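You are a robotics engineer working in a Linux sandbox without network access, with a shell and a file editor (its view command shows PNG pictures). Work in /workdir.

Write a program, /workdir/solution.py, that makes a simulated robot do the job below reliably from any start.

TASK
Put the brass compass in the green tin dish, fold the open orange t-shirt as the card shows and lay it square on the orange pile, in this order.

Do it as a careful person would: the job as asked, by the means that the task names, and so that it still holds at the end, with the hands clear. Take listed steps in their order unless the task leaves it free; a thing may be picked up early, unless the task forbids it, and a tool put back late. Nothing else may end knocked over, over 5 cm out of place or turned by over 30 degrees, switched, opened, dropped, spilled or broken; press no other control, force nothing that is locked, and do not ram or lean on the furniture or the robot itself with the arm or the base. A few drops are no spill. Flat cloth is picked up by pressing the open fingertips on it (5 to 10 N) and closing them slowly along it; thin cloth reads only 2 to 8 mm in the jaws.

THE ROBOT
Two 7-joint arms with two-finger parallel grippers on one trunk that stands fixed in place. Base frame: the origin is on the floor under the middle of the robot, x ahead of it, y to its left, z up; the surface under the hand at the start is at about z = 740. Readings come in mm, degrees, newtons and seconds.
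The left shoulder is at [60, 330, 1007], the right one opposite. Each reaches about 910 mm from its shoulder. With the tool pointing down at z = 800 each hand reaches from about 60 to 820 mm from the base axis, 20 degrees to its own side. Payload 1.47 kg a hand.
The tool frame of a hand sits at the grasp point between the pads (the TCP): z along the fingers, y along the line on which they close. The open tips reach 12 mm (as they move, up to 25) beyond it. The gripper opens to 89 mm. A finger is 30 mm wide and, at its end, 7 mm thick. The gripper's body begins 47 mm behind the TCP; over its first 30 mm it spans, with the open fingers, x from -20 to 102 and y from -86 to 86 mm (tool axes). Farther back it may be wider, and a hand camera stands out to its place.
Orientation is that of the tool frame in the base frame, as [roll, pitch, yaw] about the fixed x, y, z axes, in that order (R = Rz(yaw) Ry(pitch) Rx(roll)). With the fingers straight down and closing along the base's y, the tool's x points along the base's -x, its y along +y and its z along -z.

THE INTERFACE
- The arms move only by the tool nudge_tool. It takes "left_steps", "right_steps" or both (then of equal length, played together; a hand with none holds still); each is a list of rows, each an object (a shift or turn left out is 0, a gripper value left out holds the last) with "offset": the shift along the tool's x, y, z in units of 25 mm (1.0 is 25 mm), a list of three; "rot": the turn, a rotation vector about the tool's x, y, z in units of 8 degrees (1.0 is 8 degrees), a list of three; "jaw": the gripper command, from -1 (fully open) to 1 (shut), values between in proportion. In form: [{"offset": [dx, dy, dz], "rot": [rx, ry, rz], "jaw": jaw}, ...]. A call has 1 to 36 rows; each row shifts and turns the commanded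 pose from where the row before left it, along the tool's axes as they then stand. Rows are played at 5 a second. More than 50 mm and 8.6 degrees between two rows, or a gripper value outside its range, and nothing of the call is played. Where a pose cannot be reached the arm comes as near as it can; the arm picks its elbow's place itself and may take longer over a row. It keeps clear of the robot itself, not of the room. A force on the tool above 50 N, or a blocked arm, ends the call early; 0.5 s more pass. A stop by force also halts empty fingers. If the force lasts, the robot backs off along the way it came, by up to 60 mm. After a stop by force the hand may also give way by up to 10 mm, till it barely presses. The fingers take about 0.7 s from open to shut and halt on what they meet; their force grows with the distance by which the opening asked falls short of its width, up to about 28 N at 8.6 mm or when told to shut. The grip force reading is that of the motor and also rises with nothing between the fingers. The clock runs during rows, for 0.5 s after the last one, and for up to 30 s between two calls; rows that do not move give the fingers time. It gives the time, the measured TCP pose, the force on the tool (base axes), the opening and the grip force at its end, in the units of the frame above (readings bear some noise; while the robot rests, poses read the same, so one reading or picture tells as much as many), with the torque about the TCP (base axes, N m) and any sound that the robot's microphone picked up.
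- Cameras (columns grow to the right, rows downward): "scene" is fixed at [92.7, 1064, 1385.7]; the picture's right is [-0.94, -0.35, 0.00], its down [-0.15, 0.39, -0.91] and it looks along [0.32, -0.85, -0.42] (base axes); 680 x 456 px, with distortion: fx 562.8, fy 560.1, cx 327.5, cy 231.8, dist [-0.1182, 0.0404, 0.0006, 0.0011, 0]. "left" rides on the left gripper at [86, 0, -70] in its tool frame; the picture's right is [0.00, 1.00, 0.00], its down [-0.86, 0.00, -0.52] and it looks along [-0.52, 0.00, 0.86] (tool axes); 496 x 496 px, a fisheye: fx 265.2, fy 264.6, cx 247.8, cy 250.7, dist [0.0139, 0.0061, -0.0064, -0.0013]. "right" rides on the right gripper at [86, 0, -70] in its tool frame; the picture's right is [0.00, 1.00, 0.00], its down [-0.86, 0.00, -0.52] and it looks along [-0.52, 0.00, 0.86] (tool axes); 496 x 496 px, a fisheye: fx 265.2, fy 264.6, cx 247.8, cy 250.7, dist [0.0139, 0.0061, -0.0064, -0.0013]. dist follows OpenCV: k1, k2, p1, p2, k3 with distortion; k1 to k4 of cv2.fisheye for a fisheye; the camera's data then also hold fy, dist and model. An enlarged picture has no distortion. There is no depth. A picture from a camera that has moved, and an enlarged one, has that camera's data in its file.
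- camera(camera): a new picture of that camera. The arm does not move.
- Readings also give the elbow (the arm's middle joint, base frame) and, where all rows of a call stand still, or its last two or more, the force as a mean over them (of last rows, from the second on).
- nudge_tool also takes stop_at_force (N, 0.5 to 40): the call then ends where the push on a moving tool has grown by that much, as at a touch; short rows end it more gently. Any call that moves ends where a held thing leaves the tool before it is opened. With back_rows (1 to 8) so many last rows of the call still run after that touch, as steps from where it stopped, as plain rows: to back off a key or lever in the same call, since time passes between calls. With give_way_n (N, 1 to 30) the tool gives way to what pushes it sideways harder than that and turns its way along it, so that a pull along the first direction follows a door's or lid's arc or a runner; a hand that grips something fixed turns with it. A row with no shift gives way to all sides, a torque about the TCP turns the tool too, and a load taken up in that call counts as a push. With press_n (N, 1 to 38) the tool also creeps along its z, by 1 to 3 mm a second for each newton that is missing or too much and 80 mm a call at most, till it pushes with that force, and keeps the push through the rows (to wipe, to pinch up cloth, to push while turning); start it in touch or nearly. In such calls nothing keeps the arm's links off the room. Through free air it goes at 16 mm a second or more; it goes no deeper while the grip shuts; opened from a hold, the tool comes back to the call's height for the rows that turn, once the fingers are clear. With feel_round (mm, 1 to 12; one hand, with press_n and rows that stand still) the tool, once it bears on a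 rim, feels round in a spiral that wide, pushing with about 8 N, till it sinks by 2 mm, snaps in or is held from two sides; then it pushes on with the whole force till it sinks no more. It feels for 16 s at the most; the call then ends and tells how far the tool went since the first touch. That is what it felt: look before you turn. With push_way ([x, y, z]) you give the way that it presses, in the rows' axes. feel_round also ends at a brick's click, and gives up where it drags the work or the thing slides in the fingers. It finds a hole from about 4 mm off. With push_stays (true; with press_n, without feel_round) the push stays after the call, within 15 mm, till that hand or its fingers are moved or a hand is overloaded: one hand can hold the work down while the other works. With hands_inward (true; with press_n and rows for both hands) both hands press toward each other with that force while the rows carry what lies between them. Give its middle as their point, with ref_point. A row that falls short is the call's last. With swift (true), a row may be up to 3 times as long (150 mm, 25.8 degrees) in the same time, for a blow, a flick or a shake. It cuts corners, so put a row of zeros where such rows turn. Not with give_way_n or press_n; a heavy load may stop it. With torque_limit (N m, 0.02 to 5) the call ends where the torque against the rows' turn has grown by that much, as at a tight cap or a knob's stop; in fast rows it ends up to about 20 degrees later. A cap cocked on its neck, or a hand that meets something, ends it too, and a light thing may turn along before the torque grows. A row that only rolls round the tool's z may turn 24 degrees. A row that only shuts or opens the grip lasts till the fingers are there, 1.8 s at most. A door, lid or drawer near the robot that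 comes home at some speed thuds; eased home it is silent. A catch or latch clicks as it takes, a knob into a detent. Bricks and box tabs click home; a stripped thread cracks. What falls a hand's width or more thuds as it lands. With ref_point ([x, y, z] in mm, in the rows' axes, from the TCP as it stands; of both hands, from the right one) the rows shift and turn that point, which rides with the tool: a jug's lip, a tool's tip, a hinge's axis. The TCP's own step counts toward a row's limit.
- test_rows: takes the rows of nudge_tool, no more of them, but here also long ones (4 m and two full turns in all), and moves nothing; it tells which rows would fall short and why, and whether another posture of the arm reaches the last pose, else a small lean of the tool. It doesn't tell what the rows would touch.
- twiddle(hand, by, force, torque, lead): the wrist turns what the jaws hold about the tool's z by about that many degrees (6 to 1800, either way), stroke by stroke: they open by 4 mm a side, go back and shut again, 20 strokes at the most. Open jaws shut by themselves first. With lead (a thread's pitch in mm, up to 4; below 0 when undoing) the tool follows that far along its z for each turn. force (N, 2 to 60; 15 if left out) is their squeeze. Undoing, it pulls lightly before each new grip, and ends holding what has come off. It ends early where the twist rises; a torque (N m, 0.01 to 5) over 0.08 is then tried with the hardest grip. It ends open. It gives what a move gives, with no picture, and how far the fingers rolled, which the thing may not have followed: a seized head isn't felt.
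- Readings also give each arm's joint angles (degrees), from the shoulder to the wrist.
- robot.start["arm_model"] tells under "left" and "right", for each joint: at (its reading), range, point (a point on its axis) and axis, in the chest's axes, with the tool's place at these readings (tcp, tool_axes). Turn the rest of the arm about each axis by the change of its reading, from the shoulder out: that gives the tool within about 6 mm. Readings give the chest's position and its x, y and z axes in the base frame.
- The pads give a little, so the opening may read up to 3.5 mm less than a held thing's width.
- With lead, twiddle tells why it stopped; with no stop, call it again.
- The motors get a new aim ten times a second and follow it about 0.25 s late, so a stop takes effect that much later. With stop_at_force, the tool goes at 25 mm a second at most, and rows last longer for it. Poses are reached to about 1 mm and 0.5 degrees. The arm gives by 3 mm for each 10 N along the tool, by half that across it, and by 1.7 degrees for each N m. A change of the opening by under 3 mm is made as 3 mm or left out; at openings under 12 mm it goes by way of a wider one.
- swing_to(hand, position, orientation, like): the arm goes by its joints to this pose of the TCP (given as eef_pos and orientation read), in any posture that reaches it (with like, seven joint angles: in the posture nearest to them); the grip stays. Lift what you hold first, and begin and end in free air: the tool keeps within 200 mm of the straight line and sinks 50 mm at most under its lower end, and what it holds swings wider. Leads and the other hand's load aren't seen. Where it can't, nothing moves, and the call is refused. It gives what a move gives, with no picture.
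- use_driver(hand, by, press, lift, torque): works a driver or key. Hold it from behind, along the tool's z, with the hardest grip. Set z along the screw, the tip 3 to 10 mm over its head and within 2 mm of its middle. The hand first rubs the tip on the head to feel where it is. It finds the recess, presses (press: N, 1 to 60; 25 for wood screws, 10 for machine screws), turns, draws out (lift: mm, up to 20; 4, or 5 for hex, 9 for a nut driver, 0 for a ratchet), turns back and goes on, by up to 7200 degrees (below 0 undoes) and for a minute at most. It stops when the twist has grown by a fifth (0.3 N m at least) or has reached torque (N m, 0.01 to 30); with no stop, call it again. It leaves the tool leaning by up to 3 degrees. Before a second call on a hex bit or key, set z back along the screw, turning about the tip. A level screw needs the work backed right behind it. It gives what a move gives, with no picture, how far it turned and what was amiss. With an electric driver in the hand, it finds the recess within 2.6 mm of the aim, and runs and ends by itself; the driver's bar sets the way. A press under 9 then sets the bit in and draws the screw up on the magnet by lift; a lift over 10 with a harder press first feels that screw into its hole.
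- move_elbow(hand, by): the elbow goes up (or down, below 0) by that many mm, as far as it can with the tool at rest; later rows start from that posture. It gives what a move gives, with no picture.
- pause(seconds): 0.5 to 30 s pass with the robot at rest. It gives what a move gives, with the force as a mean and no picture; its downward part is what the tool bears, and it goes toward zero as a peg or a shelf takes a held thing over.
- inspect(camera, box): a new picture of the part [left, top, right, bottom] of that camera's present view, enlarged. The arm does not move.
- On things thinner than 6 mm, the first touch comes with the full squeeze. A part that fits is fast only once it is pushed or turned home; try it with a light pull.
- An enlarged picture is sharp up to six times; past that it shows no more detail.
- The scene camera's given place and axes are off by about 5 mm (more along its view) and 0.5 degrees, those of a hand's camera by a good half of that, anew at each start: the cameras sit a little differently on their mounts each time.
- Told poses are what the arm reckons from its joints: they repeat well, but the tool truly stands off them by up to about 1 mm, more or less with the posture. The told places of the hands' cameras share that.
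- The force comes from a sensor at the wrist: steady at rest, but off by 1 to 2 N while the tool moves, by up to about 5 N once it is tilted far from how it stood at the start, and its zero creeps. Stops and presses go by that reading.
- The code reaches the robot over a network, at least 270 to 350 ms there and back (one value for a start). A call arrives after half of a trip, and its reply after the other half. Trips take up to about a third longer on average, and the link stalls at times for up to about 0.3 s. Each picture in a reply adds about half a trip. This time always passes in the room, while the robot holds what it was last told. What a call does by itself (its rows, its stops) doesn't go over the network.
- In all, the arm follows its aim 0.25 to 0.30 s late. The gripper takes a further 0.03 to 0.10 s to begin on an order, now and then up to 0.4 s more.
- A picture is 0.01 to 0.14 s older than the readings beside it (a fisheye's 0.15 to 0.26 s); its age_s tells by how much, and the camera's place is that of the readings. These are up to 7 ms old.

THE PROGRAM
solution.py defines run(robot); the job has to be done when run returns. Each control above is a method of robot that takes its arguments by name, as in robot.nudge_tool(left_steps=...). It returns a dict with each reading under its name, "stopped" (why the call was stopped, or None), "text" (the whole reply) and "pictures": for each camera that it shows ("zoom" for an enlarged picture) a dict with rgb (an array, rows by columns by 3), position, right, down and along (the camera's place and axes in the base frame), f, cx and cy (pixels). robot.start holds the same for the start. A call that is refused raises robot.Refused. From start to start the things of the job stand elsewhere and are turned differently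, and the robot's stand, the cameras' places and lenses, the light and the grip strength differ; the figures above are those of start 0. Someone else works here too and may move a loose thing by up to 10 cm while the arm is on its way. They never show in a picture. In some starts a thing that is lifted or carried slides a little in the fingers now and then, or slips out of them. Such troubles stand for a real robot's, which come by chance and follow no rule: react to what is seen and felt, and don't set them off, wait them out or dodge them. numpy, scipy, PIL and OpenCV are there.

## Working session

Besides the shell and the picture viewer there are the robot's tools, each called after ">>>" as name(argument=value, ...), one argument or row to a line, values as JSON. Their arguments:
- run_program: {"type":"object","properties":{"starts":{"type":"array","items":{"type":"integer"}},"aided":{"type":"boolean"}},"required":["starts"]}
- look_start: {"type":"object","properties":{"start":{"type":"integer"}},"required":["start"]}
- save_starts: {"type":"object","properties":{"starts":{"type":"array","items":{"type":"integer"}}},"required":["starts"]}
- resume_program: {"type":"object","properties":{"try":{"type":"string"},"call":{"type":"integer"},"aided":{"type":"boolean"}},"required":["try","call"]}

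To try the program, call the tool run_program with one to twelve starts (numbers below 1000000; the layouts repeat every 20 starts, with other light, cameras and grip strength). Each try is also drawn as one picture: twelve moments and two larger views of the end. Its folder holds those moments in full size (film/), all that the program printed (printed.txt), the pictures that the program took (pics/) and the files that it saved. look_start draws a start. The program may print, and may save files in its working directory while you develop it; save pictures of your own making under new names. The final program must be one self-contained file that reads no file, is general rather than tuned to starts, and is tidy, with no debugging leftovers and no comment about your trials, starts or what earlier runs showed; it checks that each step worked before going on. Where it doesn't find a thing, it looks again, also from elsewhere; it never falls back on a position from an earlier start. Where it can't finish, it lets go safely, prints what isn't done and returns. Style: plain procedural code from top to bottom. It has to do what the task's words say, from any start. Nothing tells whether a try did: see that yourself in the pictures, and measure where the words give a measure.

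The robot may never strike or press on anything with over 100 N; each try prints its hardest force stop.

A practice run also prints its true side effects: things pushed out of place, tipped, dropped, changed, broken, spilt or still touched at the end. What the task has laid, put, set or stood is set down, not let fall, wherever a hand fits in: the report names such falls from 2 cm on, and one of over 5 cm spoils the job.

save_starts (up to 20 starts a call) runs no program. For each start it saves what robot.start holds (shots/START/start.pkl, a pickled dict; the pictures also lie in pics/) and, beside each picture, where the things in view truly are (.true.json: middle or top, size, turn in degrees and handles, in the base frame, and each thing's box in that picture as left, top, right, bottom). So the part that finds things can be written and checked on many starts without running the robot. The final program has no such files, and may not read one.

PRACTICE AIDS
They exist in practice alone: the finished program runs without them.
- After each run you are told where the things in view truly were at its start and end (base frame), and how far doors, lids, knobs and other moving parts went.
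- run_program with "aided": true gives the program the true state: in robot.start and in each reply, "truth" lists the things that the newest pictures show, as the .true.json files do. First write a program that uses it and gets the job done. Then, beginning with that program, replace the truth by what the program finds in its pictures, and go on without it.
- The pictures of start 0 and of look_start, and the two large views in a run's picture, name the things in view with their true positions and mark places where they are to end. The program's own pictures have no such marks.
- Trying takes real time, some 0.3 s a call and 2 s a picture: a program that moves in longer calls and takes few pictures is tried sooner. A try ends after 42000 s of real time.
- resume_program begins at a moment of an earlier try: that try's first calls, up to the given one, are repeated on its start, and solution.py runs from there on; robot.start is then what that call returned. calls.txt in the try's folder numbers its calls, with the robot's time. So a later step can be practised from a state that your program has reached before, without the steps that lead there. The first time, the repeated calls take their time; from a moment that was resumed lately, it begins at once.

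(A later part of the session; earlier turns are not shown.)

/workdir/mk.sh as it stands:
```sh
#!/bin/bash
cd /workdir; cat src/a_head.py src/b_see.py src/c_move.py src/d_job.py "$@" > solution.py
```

```bash
cd /workdir && cat src/d_job.py
```

```text
# ---------------------------------------------------------------- the compass

RIGHT_OF_TABLE = np.array([400.0, -180.0])
PILE_AREA, DISH_AREA = ((450, -180), 260), ((550, -180), 330)    # where to search: middle and radius


def look_at_right_side(robot, pile=None):
    """The places of the pile, the dish and the compass, and which look the compass has."""
    dish = None
    for picture in views(robot, "right", RIGHT_OF_TABLE, TABLE + 280):
        pile = locate(picture, PILE, *PILE_AREA) if pile is None else pile
        dish = locate(picture, DISH, *DISH_AREA) if dish is None else dish
        if pile is None or dish is None:
            continue
        between = 0.4 * pile + 0.6 * dish
        for near, within in ((dish, 35), (between, 290)):
            compass, look = locate_compass(picture, [COMPASS], pile, near, within)
            if compass is not None:
                return pile, dish, compass, look
    if pile is None or dish is None:
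        raise Unfinished(f"the {'pile' if pile is None else 'dish'} was not found")
    # No dial shows, so the compass may have fallen over: look from closer by.
    for picture in views(robot, "right", between + [40, 0, 0], TABLE + 170):
        compass, look = locate_compass(picture, ANY_LOOK, pile, between, 150)
        if compass is not None:
            return pile, dish, compass, look
    raise Unfinished("the compass was not found")


def lies_in_dish(compass, dish):
    return depth_inside(DISH, dish, compass) > COMPASS_WIDTH / 2 - 2


def easy_yaw(yaw):
    """Of the two yaws that close the fingers along the same line, the one that suits the right wrist."""
    return (yaw + 135) % 180 - 135


def finger_room(place, compass, pile, dish):
    """How far the fingers, coming down at a place, stay from the dish's rim and the pile's edge."""
    room = []
    for side in (1, -1):
        sweep = [at(place, u, side * v, 0) for u in (-15, 0, 15) for v in (26, 45)]
        depths = [depth_inside(DISH, dish, point) for point in sweep]
        room.append(max(min(depths) - 5, -max(depths)))
        if compass[3] < TABLE + 10:
            room += [-depth_inside(PILE, pile, point) for point in sweep]
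    return min(room)


def grip_place(compass, look, pile, dish, misses):
    """Where to grip the compass: with room for the fingers, and else centred and straight.
    After each miss the next best place is taken."""
    choices = []
    for yaw in [easy_yaw(compass[2])] if look is COMPASS_ON_EDGE else range(-135, 31, 15):
        for shift in (0, -5, 5, -9, 9):
            place = np.r_[at((compass[0], compass[1], yaw), shift, 0, 0)[:2], yaw]
            room = min(finger_room(place, compass, pile, dish), 12)
            choices.append((abs(shift) / 3 + abs(yaw) / 100 - room, place))
    choices.sort(key=lambda choice: choice[0])
    return choices[misses % len(choices)][1]


def pick_compass(robot, compass, look, pile, dish, misses):
    """Tells whether the right hand holds the compass afterwards."""
    hover = TABLE + PILE_HEIGHT + 75
    place = grip_place(compass, look, pile, dish, misses)
    for _ in range(4):
        move(robot, {"right": [(at(place, 0, 0, hover), tool(place[2]), WIDE)]})
        aim = compass
        compass, look = locate_compass(photo(robot, "right"), ANY_LOOK, pile, aim, 130)
        if compass is None:
            return False
        place = grip_place(compass, look, pile, dish, misses)
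        if np.linalg.norm(compass[:2] - aim[:2]) < 12:
            break
    top = compass[3] + look["height"]
    move(robot, {"right": [(at(place, 0, 0, z), tool(place[2]), 74) for z in (top + 35, top + 8)]})
    blocked = touch_down(robot, ["right"], compass[3] + 2, 74)
    if not blocked or tip("right")[2] < top - 14:
        grip(robot, ["right"], [0])
        if abs(gap("right") - COMPASS_WIDTH) < 6:
            return True
        grip(robot, ["right"], [74])
    rise(robot, ["right"], hover, 74)
    return False


def place_compass(robot, dish):
    """Carry the compass low to the dish, which the left hand's camera watches, and set it down."""
    height = TABLE + PILE_HEIGHT + 10
    rise(robot, ["right"], height, 0)
    for _ in range(4):
        move(robot, {"right": [(at(dish, 0, 0, height), tool(easy_yaw(dish[2])), 0)]})
        seen = locate(photo(robot, "left"), DISH, dish, 130)
        if gap("right") < 30 or seen is None or np.linalg.norm(seen[:2] - dish[:2]) < 14:
            break
        dish = seen
    if gap("right") > 30:
        move(robot, {"right": [(np.r_[tip("right")[:2], TABLE + DISH_HEIGHT + 14], axes("right"), 0)]})
        touch_down(robot, ["right"], TABLE, 0)
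    grip(robot, ["right"], [62, 62])
    rise(robot, ["right"], TABLE + 140, 62)


def put_compass_in_dish(robot):
    misses = 0
    for _ in range(8):
        move(robot, {"right": [(np.r_[RIGHT_OF_TABLE, TABLE + 280], tool(0), WIDE)],
                     "left": [(np.array([450, 110, TABLE + 300]), tool(0), WIDE)]})
        pile, dish, compass, look = look_at_right_side(robot)
        if lies_in_dish(compass, dish):
            return pile, dish
        if pick_compass(robot, compass, look, pile, dish, misses):
            place_compass(robot, dish)
            misses = 0
        else:
            misses += 1
    raise Unfinished("the compass could not be brought into the dish")


def feel_pile_top(robot, pile):
    expected = TABLE + PILE_HEIGHT
    move(robot, {"right": [(at(pile, 0, 0, expected + 70), tool(0), 0), (at(pile, 0, 0, expected + 25), tool(0), 0)]})
    felt = touch_down(robot, ["right"], expected - 25, 0)
    top = tip("right")[2]
    rise(robot, ["right"], TABLE + 190, WIDE)
    if not felt:
        raise Unfinished("the pile is not where it was seen")
    return top


# ---------------------------------------------------------------- the shirt

LEFT_OF_TABLE = np.array([420.0, 210.0])
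HEM_AREA = ((280, 200), 200)

# Where each hand pinches: (u, v, spin of the tool). On a side fold, v counts from the fold line.
SIDE_GRIPS = {"left": (402, 4, 0), "right": (20, 0, -180)}
CROSS_GRIPS = {"left": (FOLD_U, FOLD_V - 14, 270), "right": (FOLD_U, 14 - FOLD_V, 90)}
SIDE_BITE, CROSS_BITE = 34, 50    # the openings from which the fingers gather the cloth
GATHERED = 3                      # the opening to which they close on it, less than its thickness
PRESS = 6.5                       # N


def both_hold():
    return all(2.3 < gap(hand) < 15 for hand in SIDES)


def look_at_shirt(robot):
    """How far the shirt is folded, and its place (the middle of the hem)."""
    for picture in views(robot, "left", LEFT_OF_TABLE, TABLE + 315):
        for stage in (OPEN_SHIRT, HALF_SHIRT, STRIP):
            place = locate(picture, stage, *HEM_AREA)
            if place is not None:
                if print_middle(picture, place, (220, 350), TABLE + stage["height"]) is None:
                    raise Unfinished("the t-shirt does not lie face up")
                return stage, place, picture
    raise Unfinished("the t-shirt was not found lying flat")


def pinch_line(robot, stage, place, overview, grips, bite):
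    """Pinch up the cloth with both hands, each at its (u, v, spin, lean).
    Gives the shirt's place as seen from close by, or None if they don't both hold it."""
    z = TABLE + stage["height"]

    def poses(height):
        return {hand: [(at(place, u, v, z + height + 15 * abs(np.sin(np.radians(lean)))),
                        tool(place[2], spin, lean), bite)] for hand, (u, v, spin, lean) in grips.items()}

    if not move(robot, poses(90)):
        return None
    close_views = [photo(robot, hand) for hand in grips]
    if fit(close_views, stage, place, z)[2] < 0.6:
        return None
    place = fit(close_views + [overview], stage, place, z)[0]
    move(robot, poses(2))
    if grip(robot, grips, [bite] * 4 + [GATHERED] * 2, press_n=PRESS) and both_hold():
        move(robot, {hand: [(tip(hand) + [0, 0, 28], axes(hand), 0)] for hand in grips}, step=14)
        if both_hold():
            return place
        move(robot, poses(2), step=14)
    grip(robot, grips, [bite, bite])
    move(robot, poses(90))
    return None


def fold_side(robot, stage, place, overview, obstacles):
    """Fold the right side of the open shirt, or the left side of the half-folded one, to the back."""
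    if stage is OPEN_SHIRT:
        # The lay-down drags the shirt flat and toward the middle of the table, as far as there is room.
        line, outward, height, run = -FOLD_V, -1, 172, 190
        end = max(np.clip(55 - place[1], -200, -110), own(place, obstacles)[:, 1].max() + 65)
        slide = (end - line) * np.tan(np.radians(place[2])) - 5
    else:
        # The first fold must stay on the table: no higher than the shirt is wide, and no drag.
        line, outward, height, run = FOLD_V, 1, 2 * FOLD_V - 14, 2 * FOLD_V - 10
        end, slide = line + 2, 0
    top = end - outward * run
    far_u = SIDE_GRIPS["left"][0]
    lean = lean_to_reach([("left", at(place, far_u, line, TABLE + 90)),
                          ("left", at(place, far_u + slide, top, TABLE + height)),
                          ("left", at(place, far_u + slide, end + outward * 35, TABLE + 90))], place[2])
    grips = {hand: (u, line + v, spin, lean if hand == "left" else 0) for hand, (u, v, spin) in SIDE_GRIPS.items()}
    place = pinch_line(robot, stage, place, overview, grips, SIDE_BITE)
    if place is None:
        return
    held = {hand: (own(place, tip(hand))[0] + 2 * SIDES[hand] + slide, axes(hand)) for hand in grips}

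    def through(*points):
        return {hand: [(at(place, u, v + SIDE_GRIPS[hand][1], TABLE + 2 + z), rotation, opening)
                       for v, z, opening in points] for hand, (u, rotation) in held.items()}

    move(robot, through((line + 0.8 * (top - line), 0.9 * height, 0), (top, height, 0), (top, height, 0)), step=22)
    if not both_hold():
        end = line
    move(robot, through((end - outward * 15, 25, 0), (end, 12, 0)), step=18)
    clear = end + outward * 35
    move(robot, through(*[(end, 12, 16)] * 3, (clear, 14, 16)), step=10)
    move(robot, through((clear, 90, SIDE_BITE)))
    move(robot, {"left": [(np.r_[LEFT_OF_TABLE, TABLE + 315], tool(0), WIDE)],
                 "right": [(np.array(STANCES["right", "along"][0]), tool(0, -180), WIDE)]})


def fold_sides(robot, pile, dish):
    obstacles = np.vstack([at(pile, *PILE["outline"].T, 0), at(dish, *DISH["outline"].T, 0)])
    take_stance(robot, "right", "along")
    for _ in range(7):
        stage, place, overview = look_at_shirt(robot)
        if stage is STRIP:
            return place, overview
        fold_side(robot, stage, place, overview, obstacles)
    raise Unfinished("the sides could not be folded in")


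def lay_line(pile):
    """The line along which the hands lay the shirt: the pile's middle line, trimmed a little."""
    return np.r_[at(pile, 0, 1, 0)[:2], pile[2] - 2]


def fold_onto_pile(robot, strip, overview, pile, pile_top):
    """Lift the strip by its middle, so that the hem hangs behind the collar, and lay it on the pile.
    Gives the pile's place, or None if the hands got no hold of the strip."""
    take_stance(robot, "left", "across")
    grips = {hand: (u, v, spin, 0) for hand, (u, v, spin) in CROSS_GRIPS.items()}
    strip = pinch_line(robot, STRIP, strip, overview, grips, CROSS_BITE)
    if strip is None:
        return None
    taut = {hand: own(strip, tip(hand))[1] + 2 * SIDES[hand] for hand in grips}

    def carry(place, points, step, opening=0):
        """Take the fold through these (u, height over the pile) of a place."""
        paths = {hand: [] for hand in grips}
        for u, z in points:
            tips = [(hand, at(place, u, v, pile_top + z)) for hand, v in taut.items()]
            lean = lean_to_reach(tips, place[2])
            for hand, point in tips:
                paths[hand].append((point, tool(place[2], CROSS_GRIPS[hand][2], lean), opening))
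        if not move(robot, paths, step=step):
            raise Unfinished("the hands were held up with the t-shirt")
        if opening == 0 and not both_hold():
            raise Unfinished("the t-shirt slipped from the fingers")

    # The hanging ends meet the pile at its collar end, and the fold is drawn on to the other end.
    hang = FOLD_U - CROSS_BITE / 2 + 7
    start, end, low = 169, -86, 18
    carry(strip, [(FOLD_U, hang + 15)], 20)
    for _ in range(3):
        carry(lay_line(pile), [(start, hang + 15), (start, hang)], 22)
        seen = locate(photo(robot, "right"), PILE, pile, 125)
        if seen is None or np.linalg.norm(seen[:2] - pile[:2]) < 15:
            break
        pile = seen
    line = lay_line(pile)
    carry(line, [(start - 90, hang - 45), (end + 20, low + 16), (end, low)], 18)
    carry(line, [(end, low)] * 3 + [(end - 35, low + 4)], 10, opening=24)
    carry(line, [(end - 35, low + 55), (0, 180)], 40, opening=24)
    return pile


def fold_and_stack(robot, pile, dish, pile_top):
    for _ in range(3):
        strip, overview = fold_sides(robot, pile, dish)
        take_stance(robot, "right", "across")
        pile = find(robot, "right", PILE, at(pile, -60, 86, 0), pile, 125)
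        laid_on = fold_onto_pile(robot, strip, overview, pile, pile_top)
        rise(robot, SIDES, TABLE + 190, WIDE)
        take_stance(robot, "left", "down")
        if laid_on is not None:
            take_stance(robot, "right", "down")
            return laid_on
    raise Unfinished("the t-shirt could not be picked up by its middle")


def check_stack(robot, pile, pile_top):
    """Measure the laid shirt against the pile: its edges, what sticks out, and its print."""
    z = pile_top + 14
    for picture in views(robot, "right", pile, TABLE + 300):
        sides = overhangs(picture, pile, z)
        if min(len(side) for side in sides) < 8:
            continue
        off = max(abs(np.median(side)) for side in sides)
        out = max(np.percentile(side, 90) - np.median(side) for side in sides)
        middle = print_middle(picture, pile, (-110, 20), z)
        if off > 25:
            raise Unfinished(f"an edge of the folded t-shirt is {off:.0f} mm off the pile's")
        if out > 15:
            raise Unfinished(f"part of the folded t-shirt sticks out by {out:.0f} mm")
        if middle is None or abs(middle[1]) > 25:
            raise Unfinished("the folded t-shirt's front does not lie square on top")
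        return
    raise Unfinished("the folded t-shirt's edges were not seen on the pile")


# ---------------------------------------------------------------- the job

def check_camera(robot, hand):
    """Find how a hand's camera sits off its given place, from two opposite views of the open shirt:
    along its view by the shirt's size, and sideways by half of what the views disagree."""
    pictures = []
    for stance in ("looking back", "looking ahead"):
        take_stance(robot, hand, stance)
        pictures.append(photo(robot, hand))
    ahead = np.mean([camera_error(picture, OPEN_SHIRT, *HEM_AREA) for picture in pictures])
    error = ahead * np.array(pictures[-1]["along"])
    places = [locate(moved_ahead(picture, ahead), OPEN_SHIRT, *HEM_AREA) for picture in pictures]
    if all(place is not None for place in places):
        disagreement = at(places[0], FOLD_U, 0, 0) - at(places[1], FOLD_U, 0, 0)
        if np.linalg.norm(disagreement) < 25:
            error += disagreement / 2
    camera_errors[hand] = axes(hand).T @ error


def let_go(robot):
    """Set down whatever the hands hold, and lift them clear."""
    holding = [hand for hand in SIDES if 1 < gap(hand) < 55 and readings[hand + "_gripper_force"] > 2]
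    if holding:
        touch_down(robot, holding, TABLE + 5, 0)
        grip(robot, holding, [max(map(gap, holding)) + 15] * 2)
    for hand in SIDES:
        rise(robot, [hand], TABLE + 190, max(gap(hand), 20))


def run(robot):
    readings.update(robot.start)
    compass_job, shirt_job = "put the compass in the dish", "fold the t-shirt and lay it square on the pile"
    left_to_do = [compass_job, shirt_job]
    try:
        check_camera(robot, "left")
        check_camera(robot, "right")
        take_stance(robot, "right", "down")
        take_stance(robot, "left", "down")
        pile, dish = put_compass_in_dish(robot)
        left_to_do = [shirt_job]
        pile_top = feel_pile_top(robot, pile)
        pile = fold_and_stack(robot, pile, dish, pile_top)
        check_stack(robot, pile, pile_top)
        left_to_do = [compass_job]
        _, dish, compass, _ = look_at_right_side(robot, pile)
        if not lies_in_dish(compass, dish):
            raise Unfinished("it no longer lies there")
        print("Done: the compass is in the dish and the folded t-shirt lies on the pile.")
    except (Unfinished, robot.Refused) as trouble:
        print(f"Not done: {'; '.join(left_to_do)} ({trouble}).")
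        let_go(robot)
```

```bash
cd /workdir && cat src/b_see.py src/c_move.py src/dev.py
```

```text
# ---------------------------------------------------------------- seeing

def orangeness(rgb):
    red, green = rgb[..., 0] + 1, rgb[..., 1]
    return np.where(red > 70, np.clip((0.76 - green / red) / 0.12, -2, 2), np.nan)


def greenness(rgb):
    red, green, blue = rgb[..., 0], rgb[..., 1], rgb[..., 2]
    return np.clip(((green - np.maximum(red, blue)) / (green + 20) - 0.04) / 0.06, -2, 2)


def whiteness(rgb):
    return (rgb.min(-1) - 160) / 70


def brassness(rgb):
    red, green, blue = rgb[..., 0] + 10, rgb[..., 1], rgb[..., 2]
    return np.clip(np.minimum.reduce([(green - blue) / red - 0.33, 4 * (green / red - 0.59),
                                      (red - 110) / 300]) / 0.08, -2, 2)


def describe(name, shape, tone, height, band, yaws, least=0.75, exact_from=-np.inf):
    """What a thing looks like from above: its outline, at that height over what it lies on,
    has that tone inside and lacks it for `band` mm outside, along the `least` share of it.
    Only the outline left of v = `exact_from` is exact enough to take the thing's place from."""
    return {"name": name, "outline": shape, "tone": tone, "height": height, "band": band,
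            "yaws": yaws, "least": least, "exact_from": exact_from}


UPRIGHT = range(-44, 45, 4)
OPEN_SHIRT = describe("open t-shirt", outline(OPEN_HALF), orangeness, 3, 16, UPRIGHT)
HALF_SHIRT = describe("half-folded t-shirt", outline(OPEN_HALF, FOLDED_HALF), orangeness, 5, 16, UPRIGHT,
                      least=0.72, exact_from=-70)
STRIP = describe("t-shirt with its sides in", outline(FOLDED_HALF), orangeness, 8, 16, UPRIGHT)
PILE = describe("pile", outline(PILE_HALF), orangeness, PILE_HEIGHT - 9, 14, UPRIGHT)
DISH = describe("dish", outline(DISH_HALF), greenness, 14, 9, range(-90, 90, 10), 0.68)
COMPASS = describe("compass", outline(DIAL_HALF), whiteness, COMPASS_HEIGHT, 4, [0], 0.66)
COMPASS_FACE_DOWN = describe("compass", outline(DIAL_HALF) * 1.09, brassness, COMPASS_HEIGHT, 6, [0], 0.72)
COMPASS_ON_EDGE = describe("compass", outline(RIM_HALF), brassness, 36, 6, range(-90, 90, 15), 0.8)
ANY_LOOK = [COMPASS, COMPASS_FACE_DOWN, COMPASS_ON_EDGE]


def sample(picture, values, points):
    """A per-pixel map of a hand camera's picture, read at base-frame points (nan: unseen)."""
    rays = points - picture["position"]
    x, y, z = (rays @ np.array(picture[axis]) for axis in ("right", "down", "along"))
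    radius = np.hypot(x, y) + 1e-9
    angle = np.arctan2(radius, z)
    scale = angle * (1 + sum(k * angle ** (2 * i + 2) for i, k in enumerate(picture["dist"]))) / radius
    column = picture["cx"] + picture["f"] * x * scale
    row = picture["cy"] + picture["fy"] * y * scale
    read = cv2.remap(values.astype(np.float32), column.astype(np.float32), row.astype(np.float32),
                     cv2.INTER_LINEAR, borderValue=np.nan)
    own_gripper = row > 0.8 * values.shape[0]
    return np.where((angle > 1.05) | own_gripper, np.nan, read)


def tone_map(picture, thing):
    return thing["tone"](picture["rgb"].astype(np.float32))


def candidates(picture, thing, z, near, within):
    """The places that match a thing's outline best, in a view straightened onto the plane z."""
    step = thing["band"] / 3
    size = int((np.linalg.norm(thing["outline"], axis=1).max() + thing["band"]) / step) + 1
    count = int(within / step)
    axis = np.arange(-count - size, count + size + 1) * step
    ground = at((near[0], near[1], 0), axis[:, None], axis[None, :], z)
    view = np.clip(np.nan_to_num(sample(picture, tone_map(picture, thing), ground)), -1, 1)
    scores = []
    for yaw in thing["yaws"]:
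        corners = at((0, 0, yaw), *thing["outline"].T, 0)[:, 1::-1] / step + size
        shape = np.zeros((2 * size + 1, 2 * size + 1), np.uint8)
        cv2.fillPoly(shape, [np.round(corners * 16).astype(np.int32)], 1, shift=4)
        brush = cv2.getStructuringElement(cv2.MORPH_ELLIPSE, (7, 7))
        inner, outer = shape - cv2.erode(shape, brush), cv2.dilate(shape, brush) - shape
        pattern = (inner / inner.sum() - outer / outer.sum()).astype(np.float32)
        scores.append(cv2.matchTemplate(view, pattern, cv2.TM_CCORR))
    best, best_yaw = np.max(scores, 0), np.argmax(scores, 0)
    places = []
    for _ in range(5):
        i, j = np.unravel_index(best.argmax(), best.shape)
        places.append(np.array([near[0] + (i - count) * step, near[1] + (j - count) * step,
                                thing["yaws"][best_yaw[i, j]]]))
        best[max(i - 12, 0):i + 13, max(j - 12, 0):j + 13] = -np.inf
    return places


def rim_points(shape, spacing):
    """Points along an outline, with its outward normals there."""
    points, normals = [], []
    for start, end in zip(shape, np.roll(shape, -1, 0)):
        length = np.linalg.norm(end - start)
        count = max(int(length / spacing), 1)
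        for share in (np.arange(count) + 0.5) / count:
            points.append(start + share * (end - start))
            normals.append(np.array([start[1] - end[1], end[0] - start[0]]) / length)
    return np.array(points), np.array(normals)


def edge_offsets(pictures, thing, place, z, reach):
    """For the outline's points in view: (u, v), normal, and how far outside of them
    the thing's edge lies (nan where there is none within reach)."""
    points, normals = rim_points(thing["outline"], thing["band"] / 2)
    width = int(np.clip(thing["band"] / 3, 2, 4))
    steps = np.arange(-reach - width, reach + width) + 0.5
    lines = points[:, None] + normals[:, None] * steps[:, None]
    kernel = np.r_[np.ones(width), -np.ones(width)] / width
    found = []
    for picture in pictures:
        profiles = sample(picture, tone_map(picture, thing), at(place, lines[..., 0], lines[..., 1], z))
        drops = np.lib.stride_tricks.sliding_window_view(profiles, 2 * width, axis=1) @ kernel
        seen = ~np.isnan(drops).any(1)
        offsets = np.where(drops[seen].max(1) > 0.45, drops[seen].argmax(1) - reach, np.nan)
        found.append(np.column_stack([points[seen], normals[seen], offsets]))
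    found = np.vstack(found)
    return found[:, :2], found[:, 2:4], found[:, 4]


def fit(pictures, thing, place, z):
    """Settle an outline on the edges near it. Gives the place, and the shares of the
    outline that are in view and, of those, that lie on an edge."""
    place = np.array(place, float)
    band = thing["band"]
    size = np.linalg.norm(thing["outline"], axis=1).max()
    for reach in (band + 2, band + 2, band // 2 + 2, band // 2 + 2):
        points, normals, offsets = edge_offsets(pictures, thing, place, z, reach)
        hit = ~np.isnan(offsets) & (points[:, 1] > thing["exact_from"])
        (u, v), (nu, nv) = points[hit].T, normals[hit].T
        effect = np.column_stack([nu, nv, (u * nv - v * nu) / size])
        change = np.zeros(3)
        for _ in range(5):
            weight = 1 / (1 + ((offsets[hit] - effect @ change) / (reach / 3)) ** 2)
            change = np.linalg.solve(effect.T * weight @ effect + 0.1 * np.eye(3), effect.T * weight @ offsets[hit])
        place = np.r_[at(place, change[0], change[1], 0)[:2], place[2] + np.degrees(change[2] / size)]
    in_view = len(offsets) / len(rim_points(thing["outline"], band / 2)[0])
    on_edge = np.sum(np.abs(offsets) <= band / 2 + 1) / max(len(offsets), 1)
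    return place, in_view, on_edge


def best_fit(picture, thing, z, near, within):
    fits = [fit([picture], thing, place, z) for place in candidates(picture, thing, z, near, within)]
    return max(fits, key=lambda result: result[1] * result[2])


def locate(picture, thing, near, within, support=TABLE):
    """A thing's place in a picture, or None."""
    place, in_view, on_edge = best_fit(picture, thing, support + thing["height"], near, within)
    return place if in_view > 0.7 and on_edge > thing["least"] else None


def moved(picture, shift):
    return {**picture, "position": np.array(picture["position"]) + shift}


def moved_ahead(picture, distance):
    return moved(picture, distance * np.array(picture["along"]))


def camera_error(picture, thing, near, within):
    """How far ahead of its given place a camera truly sits, judged by the size at which it shows a thing."""
    z = TABLE + thing["height"]
    place, in_view, _ = best_fit(picture, thing, z, near, within)
    if in_view < 0.7:
        return 0
    misfits = {}
    for distance in range(-20, 21, 2):
        view = [moved_ahead(picture, distance)]
        offsets = edge_offsets(view, thing, fit(view, thing, place, z)[0], z, 12)[2]
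        misfits[distance] = np.mean(np.fmin(np.abs(offsets), 6))
    best = min(misfits, key=misfits.get)
    return best if misfits[best] < 2.5 else 0


def locate_compass(picture, looks, pile, near, within):
    """The compass's place with the height of what it lies on, as (x, y, yaw, z), and
    the first of these looks that it has. Both are None if it isn't seen."""
    for look in looks:
        best, compass = look["least"], None
        for support in (TABLE + PILE_HEIGHT, TABLE + 2):
            place, in_view, on_edge = best_fit(picture, look, support + look["height"], near, within)
            depth = depth_inside(PILE, pile, place)
            borne = depth > -18 if support > TABLE + 10 else depth < 0
            if borne and in_view > 0.7 and on_edge > best:
                best, compass = on_edge, np.r_[place, support]
        if compass is not None:
            return compass, look
    return None, None


def overhangs(picture, pile, z):
    """For each of the pile's four sides, how far the cloth reaches beyond it at points along it."""
    points, normals = rim_points(PILE["outline"], 7)
    lines = points[:, None] + normals[:, None] * np.arange(-40, 40)[:, None]
    tones = sample(picture, tone_map(picture, PILE), at(pile, lines[..., 0], lines[..., 1], z))
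    cloth = tones > np.nanmedian(tones[:, :25]) - 0.8
    beyond = np.cumprod(cloth[:, 40:], axis=1).sum(1)
    short = np.cumprod(~cloth[:, 39::-1], axis=1).sum(1)
    seen = ~np.isnan(tones[:, :40]).any(1)
    return [(beyond - short)[seen & (normals @ way > 0.9)] for way in ((1, 0), (-1, 0), (0, 1), (0, -1))]


def print_middle(picture, place, us, z):
    """The (u, v) of the white chest print between two values of u, or None if there is none."""
    u, v = np.meshgrid(np.arange(*us, 2.0), np.arange(-70, 71, 2.0))
    white = sample(picture, tone_map(picture, PILE), at(place, u, v, z)) < -0.3
    return np.array([u[white].mean(), v[white].mean()]) if white.sum() > 200 else None


# ---------------------------------------------------------------- moving

readings = {}        # the robot's latest
camera_errors = {hand: np.zeros(3) for hand in SIDES}    # in the tool's axes
ROWS_PER_CALL = 13

# Fingertip place, spin of the tool about the vertical, and the arm's posture there.
STANCES = {
    ("left", "down"): ((420, 200, 1055), 0, (-7, -15, 20, 118, 5, 76, -162)),
    ("right", "down"): ((400, -180, 1020), 0, (25, -15, 0, 125, 0, 70, -152)),
    ("left", "looking back"): ((560, 320, 1055), 180, (0, 5, 10, 95, 0, 80, 10)),
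    ("right", "looking back"): ((520, 10, 1055), 180, (38, 20, 0, 80, 0, 80, 38)),
    ("left", "looking ahead"): ((420, 320, 1055), 0, (-15, -15, 10, 120, 0, 76, -165)),
    ("right", "looking ahead"): ((420, 10, 1055), 0, (44, 0, 0, 100, 0, 80, -136)),
    ("right", "along"): ((350, -140, 950), -180, (45, -5, 0, 130, 0, 55, 40)),
    ("left", "across"): ((480, 300, 920), 270, (10, -4, 0, 126, 18, 54, 98)),
    ("right", "across"): ((450, -80, 920), 90, (36, 17, 0, 101, 16, 56, 111)),
}


def tool(yaw, spin=0, lean=0):
    """Fingers down and closing along v, then spun about the vertical, then leaning toward +u."""
    return turn("z", yaw) @ turn("y", -lean) @ turn("z", spin) @ np.diag([-1.0, 1.0, -1.0])


def axes(hand):
    return Rotation.from_euler("xyz", readings[hand + "_orientation"], degrees=True).as_matrix()


def tip(hand):
    return np.array(readings[hand + "_eef_pos"]) + FINGER * axes(hand)[:, 2]


def gap(hand):
    return readings[hand + "_finger_gap"]


def jaw(opening):
    return float(np.clip(1 - 2 * opening / WIDE, -1, 1))


def lean_to_reach(targets, yaw):
    """The least lean along u at which each (hand, fingertip point) is in easy reach."""
    def strain(lean):
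        worst = 0
        for hand, point in targets:
            wrist = point - 272 * tool(yaw, 0, lean)[:, 2] - SHOULDERS[hand]
            out = np.hypot(wrist[0], wrist[1])
            worst = max(worst, 200 - out, out - 62 - np.sqrt(649 ** 2 - wrist[2] ** 2))
        return worst
    return min(sorted(range(-14, 31), key=abs), key=strain)


def play(robot, rows, **options):
    """Play each hand's rows and keep the readings. Tells whether the robot took the call."""
    try:
        readings.update(robot.nudge_tool(**{hand + "_steps": rows[hand] for hand in rows}, **options))
        return True
    except robot.Refused:
        readings.update(robot.pause(seconds=0.5))
        return False


def in_steps(paths, step):
    """The hands' paths, from where they are, cut into equally many short steps."""
    poses = {hand: [(tip(hand), axes(hand), None)] for hand in paths}
    for leg in zip(*paths.values()):
        legs, count = {}, 1
        for hand, (point, rotation, opening) in zip(paths, leg):
            start, start_rotation, _ = poses[hand][-1]
            swing = Rotation.from_matrix(start_rotation.T @ rotation).as_rotvec()
            legs[hand] = (start, point - start, start_rotation, swing, opening)
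            count = max(count, np.linalg.norm(point - start) / step, np.degrees(np.linalg.norm(swing)) / 7)
        count = int(np.ceil(count))
        for hand, (start, shift, start_rotation, swing, opening) in legs.items():
            for share in np.arange(1, count + 1) / count:
                rotation = start_rotation @ Rotation.from_rotvec(share * swing).as_matrix()
                poses[hand].append((start + share * shift, rotation, opening))
    return {hand: poses[hand][1:] for hand in paths}


def rows_through(hand, poses):
    rows, before, old = [], tip(hand), axes(hand)
    for after, new, opening in poses:
        shift = (after - FINGER * new[:, 2]) - (before - FINGER * old[:, 2])
        rows.append({"offset": (old.T @ shift / 25).tolist(), "jaw": jaw(opening),
                     "rot": (Rotation.from_matrix(old.T @ new).as_rotvec(degrees=True) / 8).tolist()})
        before, old = after, new
    return rows


def move(robot, paths, step=40, **options):
    """Take the hands together through their lists of (fingertip point, axes, opening),
    at `step` mm a row. Tells whether they got to the end."""
    poses, lead = in_steps(paths, step), next(iter(paths))
    done = refusals = 0
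    while done < len(poses[lead]) and refusals < 3:
        part = {hand: poses[hand][done:done + ROWS_PER_CALL] for hand in paths}
        if play(robot, {hand: rows_through(hand, part[hand]) for hand in paths}, **options):
            if readings["stopped"]:
                return False
            done += ROWS_PER_CALL
        else:
            refusals += 1
            done += int(np.argmin([np.linalg.norm(point - tip(lead)) for point, _, _ in part[lead]]))
    return all(np.linalg.norm(tip(hand) - paths[hand][-1][0]) < 10 for hand in paths)


def grip(robot, hands, openings, **options):
    """Work the fingers alone, one opening a row. Tells whether the robot took the call."""
    return play(robot, {hand: [{"jaw": jaw(opening)} for opening in openings] for hand in hands}, **options)


def rise(robot, hands, height, opening):
    paths = {hand: [(np.r_[tip(hand)[:2], max(tip(hand)[2], height)], axes(hand), opening)] for hand in hands}
    move(robot, paths)


def touch_down(robot, hands, lowest, opening):
    """Lower the hands gently till they meet something. Tells whether they did."""
    paths = {hand: [(np.r_[tip(hand)[:2], lowest], axes(hand), opening)] for hand in hands}
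    move(robot, paths, step=4, stop_at_force=3)
    return bool(readings["stopped"])


def take_stance(robot, hand, name):
    point, spin, posture = STANCES[hand, name]
    rotation = tool(0, spin)
    readings.update(robot.swing_to(
        hand=hand, position=(np.array(point) - FINGER * rotation[:, 2]).tolist(), like=list(posture),
        orientation=Rotation.from_matrix(rotation).as_euler("xyz", degrees=True).tolist()))
    if np.linalg.norm(tip(hand) - point) > 30:
        raise Unfinished(f"the {hand} arm was held up on its way")


def photo(robot, hand):
    return moved(robot.camera(camera=hand)["pictures"][hand], axes(hand) @ camera_errors[hand])


def views(robot, hand, over, height):
    """Pictures from an empty hand above a point, then from other places around it."""
    for shift in ((0, 0), (90, 0), (0, 90), (0, -90), (-60, 0)):
        point = np.array([np.clip(over[0] + shift[0], 300, 620), over[1] + shift[1], height])
        if np.linalg.norm(point - tip(hand)) > 5 or gap(hand) < WIDE - 5:
            move(robot, {hand: [(point, axes(hand), WIDE)]})
        yield photo(robot, hand)


def find(robot, hand, thing, over, near, within):
    for picture in views(robot, hand, over, TABLE + 280):
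        place = locate(picture, thing, near, within)
        if place is not None:
            return place
    raise Unfinished(f"the {thing['name']} was not found")



# ---- DEV ONLY
import time
def log(*a):
    with open("log.txt","a") as f: print(*a,file=f)
class Spy:
    def __init__(s,r): s.r=r; s.start=r.start; s.Refused=r.Refused; s.t0=time.time(); s.n=0; s.truth={}
    def __getattr__(s,name):
        def f(**k):
            import sys
            s.n+=1
            try: r=getattr(s.r,name)(**k)
            except s.Refused as e: log(s.n,"REFUSED",name,e,"real=%.0f"%(time.time()-s.t0)); raise
            who=[x.name for x in __import__("traceback").extract_stack()[-5:-1] if x.name!="play"][-3:]
            for t in r.get("truth",[]): s.truth[t["name"]]=t
            if "left_eef_pos" in r and name not in("camera","inspect"):
                log(s.n,"/".join(who),"t=%.1f"%r["clock"],"real=%.0f"%(time.time()-s.t0),*["| %s %s %s F%s gap %.1f g %.0f"%(h[0],np.round(r[h+"_eef_pos"]).astype(int),np.round(r[h+"_orientation"]).astype(int),np.round(r[h+"_wrist_force"]).astype(int),r[h+"_finger_gap"],r[h+"_gripper_force"]) for h in SIDES],
                    *[l[:110] for l in r["text"].split("\n") if not l.startswith(("clock","left_","right_","chest","left joints","right joints"))])
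            else: log(s.n,"/".join(who),name,k)
            return r
        return f
_locate=locate
def locate(picture,thing,*a):
    p=_locate(picture,thing,*a); log("   locate",thing["name"],None if p is None else np.round(p,1)); return p
_fit=fit
def fit(pictures,thing,place,z):
    r=_fit(pictures,thing,place,z)
    if len(pictures)>1: log("   fit",len(pictures),np.round(r[0]-place,1),np.round(r[1:],2))
    return r
def snap(robot,c,half=170):
    p=robot.start["pictures"]["scene"]
    P=np.array([[c[0]+x,c[1]+y,z] for x in (-half,half) for y in (-130,130) for z in (740,880)])-p["position"]
    x,y,z=(P@np.array(p[k]) for k in("right","down","along")); u=p["cx"]+p["f"]*x/z; v=p["cy"]+p["f"]*y/z
    return robot.inspect(camera="scene",box=[int(max(0,u.min())),int(max(0,v.min())),int(min(679,u.max())),int(min(455,v.max()))])
_check=check_stack
def check_stack(robot,pile,top):
    snap(robot,pile); t=robot.truth.get("orange t-shirt")
    if t: log("   final top",t["top_z"],"pile_top %.1f"%top,"pile",np.round(pile,1),"centre",np.round(own(pile,t["centre"])),"corners",np.round(own(pile,t["own_corners"])).tolist(),"neck",np.round(own(pile,t["neck"])))
    log("   PILE",*np.round(pile,1),round(top,1))
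    _check(robot,pile,top)
_run=run
def layout(robot):
    T=[t for t in robot.start.get("truth",[]) if t["name"]=="green tin dish"]
    D=[(671,-208),(596,-239),(649,-274),(684,-304),(597,-225),(669,-198),(597,-192),(628,-244),(650,-165),(598,-186),(595,-183),(631,-222),(604,-73),(644,-216),(600,-254),(571,-125),(609,-144),(570,-193),(647,-200),(594,-264)]
    return int(np.argmin(np.linalg.norm(np.array(D)-T[0]["centre"][:2],axis=1))) if T else -1
def variant(robot,k): pass
def run(robot):
    robot=Spy(robot); variant(robot,layout(robot)); _run(robot)
_cam=check_camera
def check_camera(robot,hand,*a):
    _cam(robot,hand,*a); log("   CAMERA",hand,*np.round(camera_errors[hand],1))
```

```bash
cd /workdir && cat exp/k1.py; echo ------; cat t28.py; echo -----; cat fin.py; echo -----; cat exp/s1.py; echo ----; cat exp/v7.py; echo
```

```text
def run(robot):
    robot=Spy(robot); readings.update(robot.start)
    for h in SIDES: check_camera(robot,h); log("   J",np.round(readings[h+"_joint angles"]))
    take_stance(robot,"right","down"); take_stance(robot,"left","down")
    log("   AFTER"); locate(photo(robot,"left"),OPEN_SHIRT,*HEM_AREA); p=photo(robot,"right"); pile=locate(p,PILE,*PILE_AREA); dish=locate(p,DISH,*DISH_AREA)
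    take_stance(robot,"right","across"); find(robot,"right",PILE,at(pile,-60,86,0),pile,125)
------
import re,sys
from rect import *
R=[]
for d in runs(int(sys.argv[1])):
    k=int(d.split('start')[1]); t=pile_of(k); L=open(d+'/log.txt').read()
    T=json.load(open(f'shots/{k%20}/pics/000_scene.true.json'))['things']
    S=[x for x in T if x['name']=='orange t-shirt'][0]; D=[x for x in T if x['name']=='green tin dish'][0]
    c=np.array(S['own_corners']); hem=(c[0]+c[1])[:2]/2; ax=np.array(S['neck'][:2])-hem; yaw=np.degrees(np.arctan2(ax[1],ax[0]))
    get=lambda n:[np.array(x.split(),float) for x in re.findall(r'locate '+n+r' \[(.*?)\]',L)]
    P=get('pile'); O=get('open t-shirt'); X=get('dish')
    f=lambda p:(p[:2]-t['centre'][:2])@Rz(t['yaw']+90)[:2,:2]
    h=lambda p:(p[:2]+Rz(p[2])[:2,0]*220-hem)@Rz(yaw)[:2,:2]-[220,0]
    R.append(np.r_[h(O[3]),f(P[0]),f(P[1]),h(O[1]),h(O[4]),X[0][:2]-D['centre'][:2]]); print(k,np.round(R[-1],1),L.count('None'),L.count('REFUSED'),re.findall('CAMERA (.*)',L))
R=np.array(R); print('pile before, after, across | shirt before, after | dish'); print(R.mean(0).round(1)); print(R.std(0).round(1))
-----
# fin.py BATCH: finished outline against the bare pile's, both from the right camera (along-view error corrected)
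import sys,warnings; warnings.simplefilter('ignore')
from rect import *
g={}; exec(open('src/a_head.py').read()+open('src/b_see.py').read(),g)
s=.5
def mask(p,t,z):
    im=plane(p,t['centre'],t['yaw']+90,z,170,135,s).astype(float); o=im[...,1]/(im[...,0]+1); box=np.s_[280:400,130:160]
    core=np.median(o[box]); bg=np.median(o[200:500,-12:])
    m=((o<(core+min(max(bg,core+.2),.9))/2)&(im[...,0]>70)).astype(np.uint8); m=cv2.morphologyEx(m,cv2.MORPH_OPEN,np.ones((7,7))); m[600:]=0
    n,lab,st,_=cv2.connectedComponentsWithStats(m); big=(lab==np.bincount(lab[box].ravel()).argmax()).astype(np.uint8)
    c=max(cv2.findContours(big,cv2.RETR_EXTERNAL,cv2.CHAIN_APPROX_NONE)[0],key=cv2.contourArea); F=np.zeros_like(big); cv2.drawContours(F,[c],0,1,-1); return F,im
def edges(F):
    R=np.array([(135-np.nonzero(F[int((170-u)/s)])[0][[0,-1]]*s) for u in range(-88,84,4)]); C=np.array([170-np.nonzero(F[:,int((135-v)/s)])[0][[0,-1]]*s for v in range(-68,69,4)])
    return R[:,0],-R[:,1],C[:,0],-C[:,1]
ims=[]; T=[]
print('start | median edge L R far near | max L R far near | size W L (median) W L (max) | pile L R far near')
for d in runs(int(sys.argv[1])):
    k=int(d.split('start')[1]); t=pile_of(k); fs=sorted(glob.glob(d+'/pics/*_right.png'))
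    e=g['camera_error'](load(fs[1]),g['PILE'],(450,-180),260)
    F,im=mask(g['moved_ahead'](load(end_view(d)),e),t,797); E=edges(F)
    P=edges(mask(g['moved_ahead'](load(fs[1]),e),t,773)[0])
    m=[np.median(x) for x in E]; M=[x.max() for x in E]; r=[*m,*M,m[0]+m[1],m[2]+m[3],M[0]+M[1],M[2]+M[3],*[np.median(x) for x in P]]; T.append(r)
    print(k,*['%4.0f'%x+(' |' if i%4==3 else '') for i,x in enumerate(r)],'out %.0f'%max(np.array(M)-m))
    im=cv2.resize(im.astype(np.uint8),None,fx=.6,fy=.6,interpolation=cv2.INTER_AREA); q=.6/s
    cv2.rectangle(im,(int((135-94.5)*q),int((170-114.5)*q)),(int((135+94.5)*q),int((170+114.5)*q)),(0,0,255),1); cv2.putText(im,str(k),(5,20),0,.7,(0,0,255),2); ims.append(im)
print('mean',*['%4.0f'%x+(' |' if i%4==3 else '') for i,x in enumerate(np.mean(T,0))])
save('view/a.jpg',grid(ims,6))
-----


# ---- experiment: push the shoulders in from the sides
VAR={}
def variant(robot,k):
    VAR.update(k=k,u=(72,55)[k%2],mode=("flat","down","up")[k//2%3]); log("VARIANT",VAR)
def shot(robot,pile,tag):
    move(robot,{"left":[(np.array([450,150,TABLE+300.]),tool(0),WIDE)],"right":[(np.array([np.clip(pile[0],300,620),pile[1],TABLE+300.]),tool(0),WIDE)]})
    p=photo(robot,"right"); import pickle; pickle.dump({k:v for k,v in p.items()},open("shot_%s.pkl"%tag,"wb"))
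    z=snap(robot,pile); cv2.imwrite("side_%s.png"%tag,z["pictures"]["zoom"]["rgb"][...,::-1]); t=robot.truth.get("orange t-shirt")
    if t: log("   SHOT",tag,"top",t["top_z"],"corners",np.round(own(pile,t["own_corners"])).tolist())
def push(robot,pile,top,face,u,mode):
    def path(*pts): return {h:[(at(pile,u,SIDES[h]*(v+51.5),top+z),tool(pile[2]),WIDE) for v,z in pts] for h in SIDES}
    z0,z1={"flat":(-6,-6),"down":(12,-8),"up":(-12,2)}[mode]
    z0+=13;z1+=13   # the open tips reach 13 mm less far than shut ones
    z0-=13;z1-=13
    move(robot,path((128,110),(128,z0)))
    move(robot,path((105,z0),(face,z1),(face,z1),(face+30,z1)),step=8)
    move(robot,path((face+30,110)))
def check_stack(robot,pile,top):
    log("   PILE",*np.round(pile,1),round(top,1))
    shot(robot,pile,0)
    for i,face in enumerate((84,74)):
        push(robot,pile,top,face,VAR["u"],VAR["mode"]); shot(robot,pile,i+1)
    _check(robot,pile,top)
----
def tlog(robot,tag,F):
    t=robot.truth.get("orange t-shirt")
    if t: P=np.array(t["own_corners"]+[t["neck"]]+[tip("left"),tip("right")]); log("  ",tag,np.round(np.c_[own(F,P),P[:,2]]).astype(int).tolist())
def setV(V):
    global FOLD_V
    FOLD_V=V; H=[(-1, 0), (-1, V + 3), (422, V + 2), (426, 68), (437, 54), (424, 30), (421, 0)]
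    HALF_SHIRT["outline"]=outline(OPEN_HALF,H); STRIP["outline"]=outline(H)
OPT={}
def fold_onto_pile(robot, strip, overview, pile, pile_top):
    global ROWS_PER_CALL
    take_stance(robot, "left", "across")
    grips = {hand: (u, v, spin, 0) for hand, (u, v, spin) in CROSS_GRIPS.items()}
    tlog(robot,"BEFORE",strip)
    strip = pinch_line(robot, STRIP, strip, overview, grips, CROSS_BITE)
    if strip is None:
        return None
    taut = {hand: own(strip, tip(hand))[1] + 2 * SIDES[hand] for hand in grips}
    def carry(points, step, opening=0):
        paths = {hand: [] for hand in grips}
        for place, u, z in points:
            tips = [(hand, at(place, u, v-(3 if place is pile else 0), pile_top + z)) for hand, v in taut.items()]
            lean = lean_to_reach(tips, place[2])
            for hand, point in tips:
                paths[hand].append((point, tool(place[2], CROSS_GRIPS[hand][2], lean), opening))
        if not move(robot, paths, step=step):
            raise Unfinished("the hands were held up with the t-shirt")
    hang = FOLD_U - CROSS_BITE / 2 + 7
    start, end, low = 169, -86, 18
    if OPT["fast"]:
        ROWS_PER_CALL=22
        carry([(strip,FOLD_U,hang-15),(pile,start,hang+10),(pile,start,hang),(pile,start-90,hang-45)],40); tlog(robot,"HALF",pile)
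        ROWS_PER_CALL=13
        carry([(pile,end + 20, low + 16), (pile,end, low)], 18)
    else:
        carry([(strip,FOLD_U, hang + 15)], 20); tlog(robot,"LIFT",strip)
        carry([(pile,start, hang + 15), (pile,start, hang)], 22); tlog(robot,"HANG",pile)
        carry([(pile,start - 90, hang - 45), (pile,end + 20, low + 16), (pile,end, low)], 18)
    tlog(robot,"LAID",pile); snap(robot,pile)
    sw=OPT["sweep"]
    carry([(pile,end, low)] * 3 + [(pile,end - sw, low + 4)], 10, opening=24)
    carry([(pile,end - sw, low + 55), (pile,0, 180)], 40, opening=24)
    return pile
def variant(robot,k):
    V,fast,sw=[(77,0,35),(77,1,8),(81,0,8),(81,1,35),(77,0,8),(77,1,35),(81,0,35),(81,1,8)][k%8]
    log("VARIANT","fast" if fast else "slow","V",V,"sweep",sw); setV(V); OPT.update(fast=fast,sweep=sw)
    CROSS_GRIPS.update(left=(FOLD_U-2,V-15,270),right=(FOLD_U+2,15-V,90))
```

```bash
cd /workdir && ./mk.sh src/dev.py exp/k1.py && python -m py_compile solution.py
```

```text
(no output)
```

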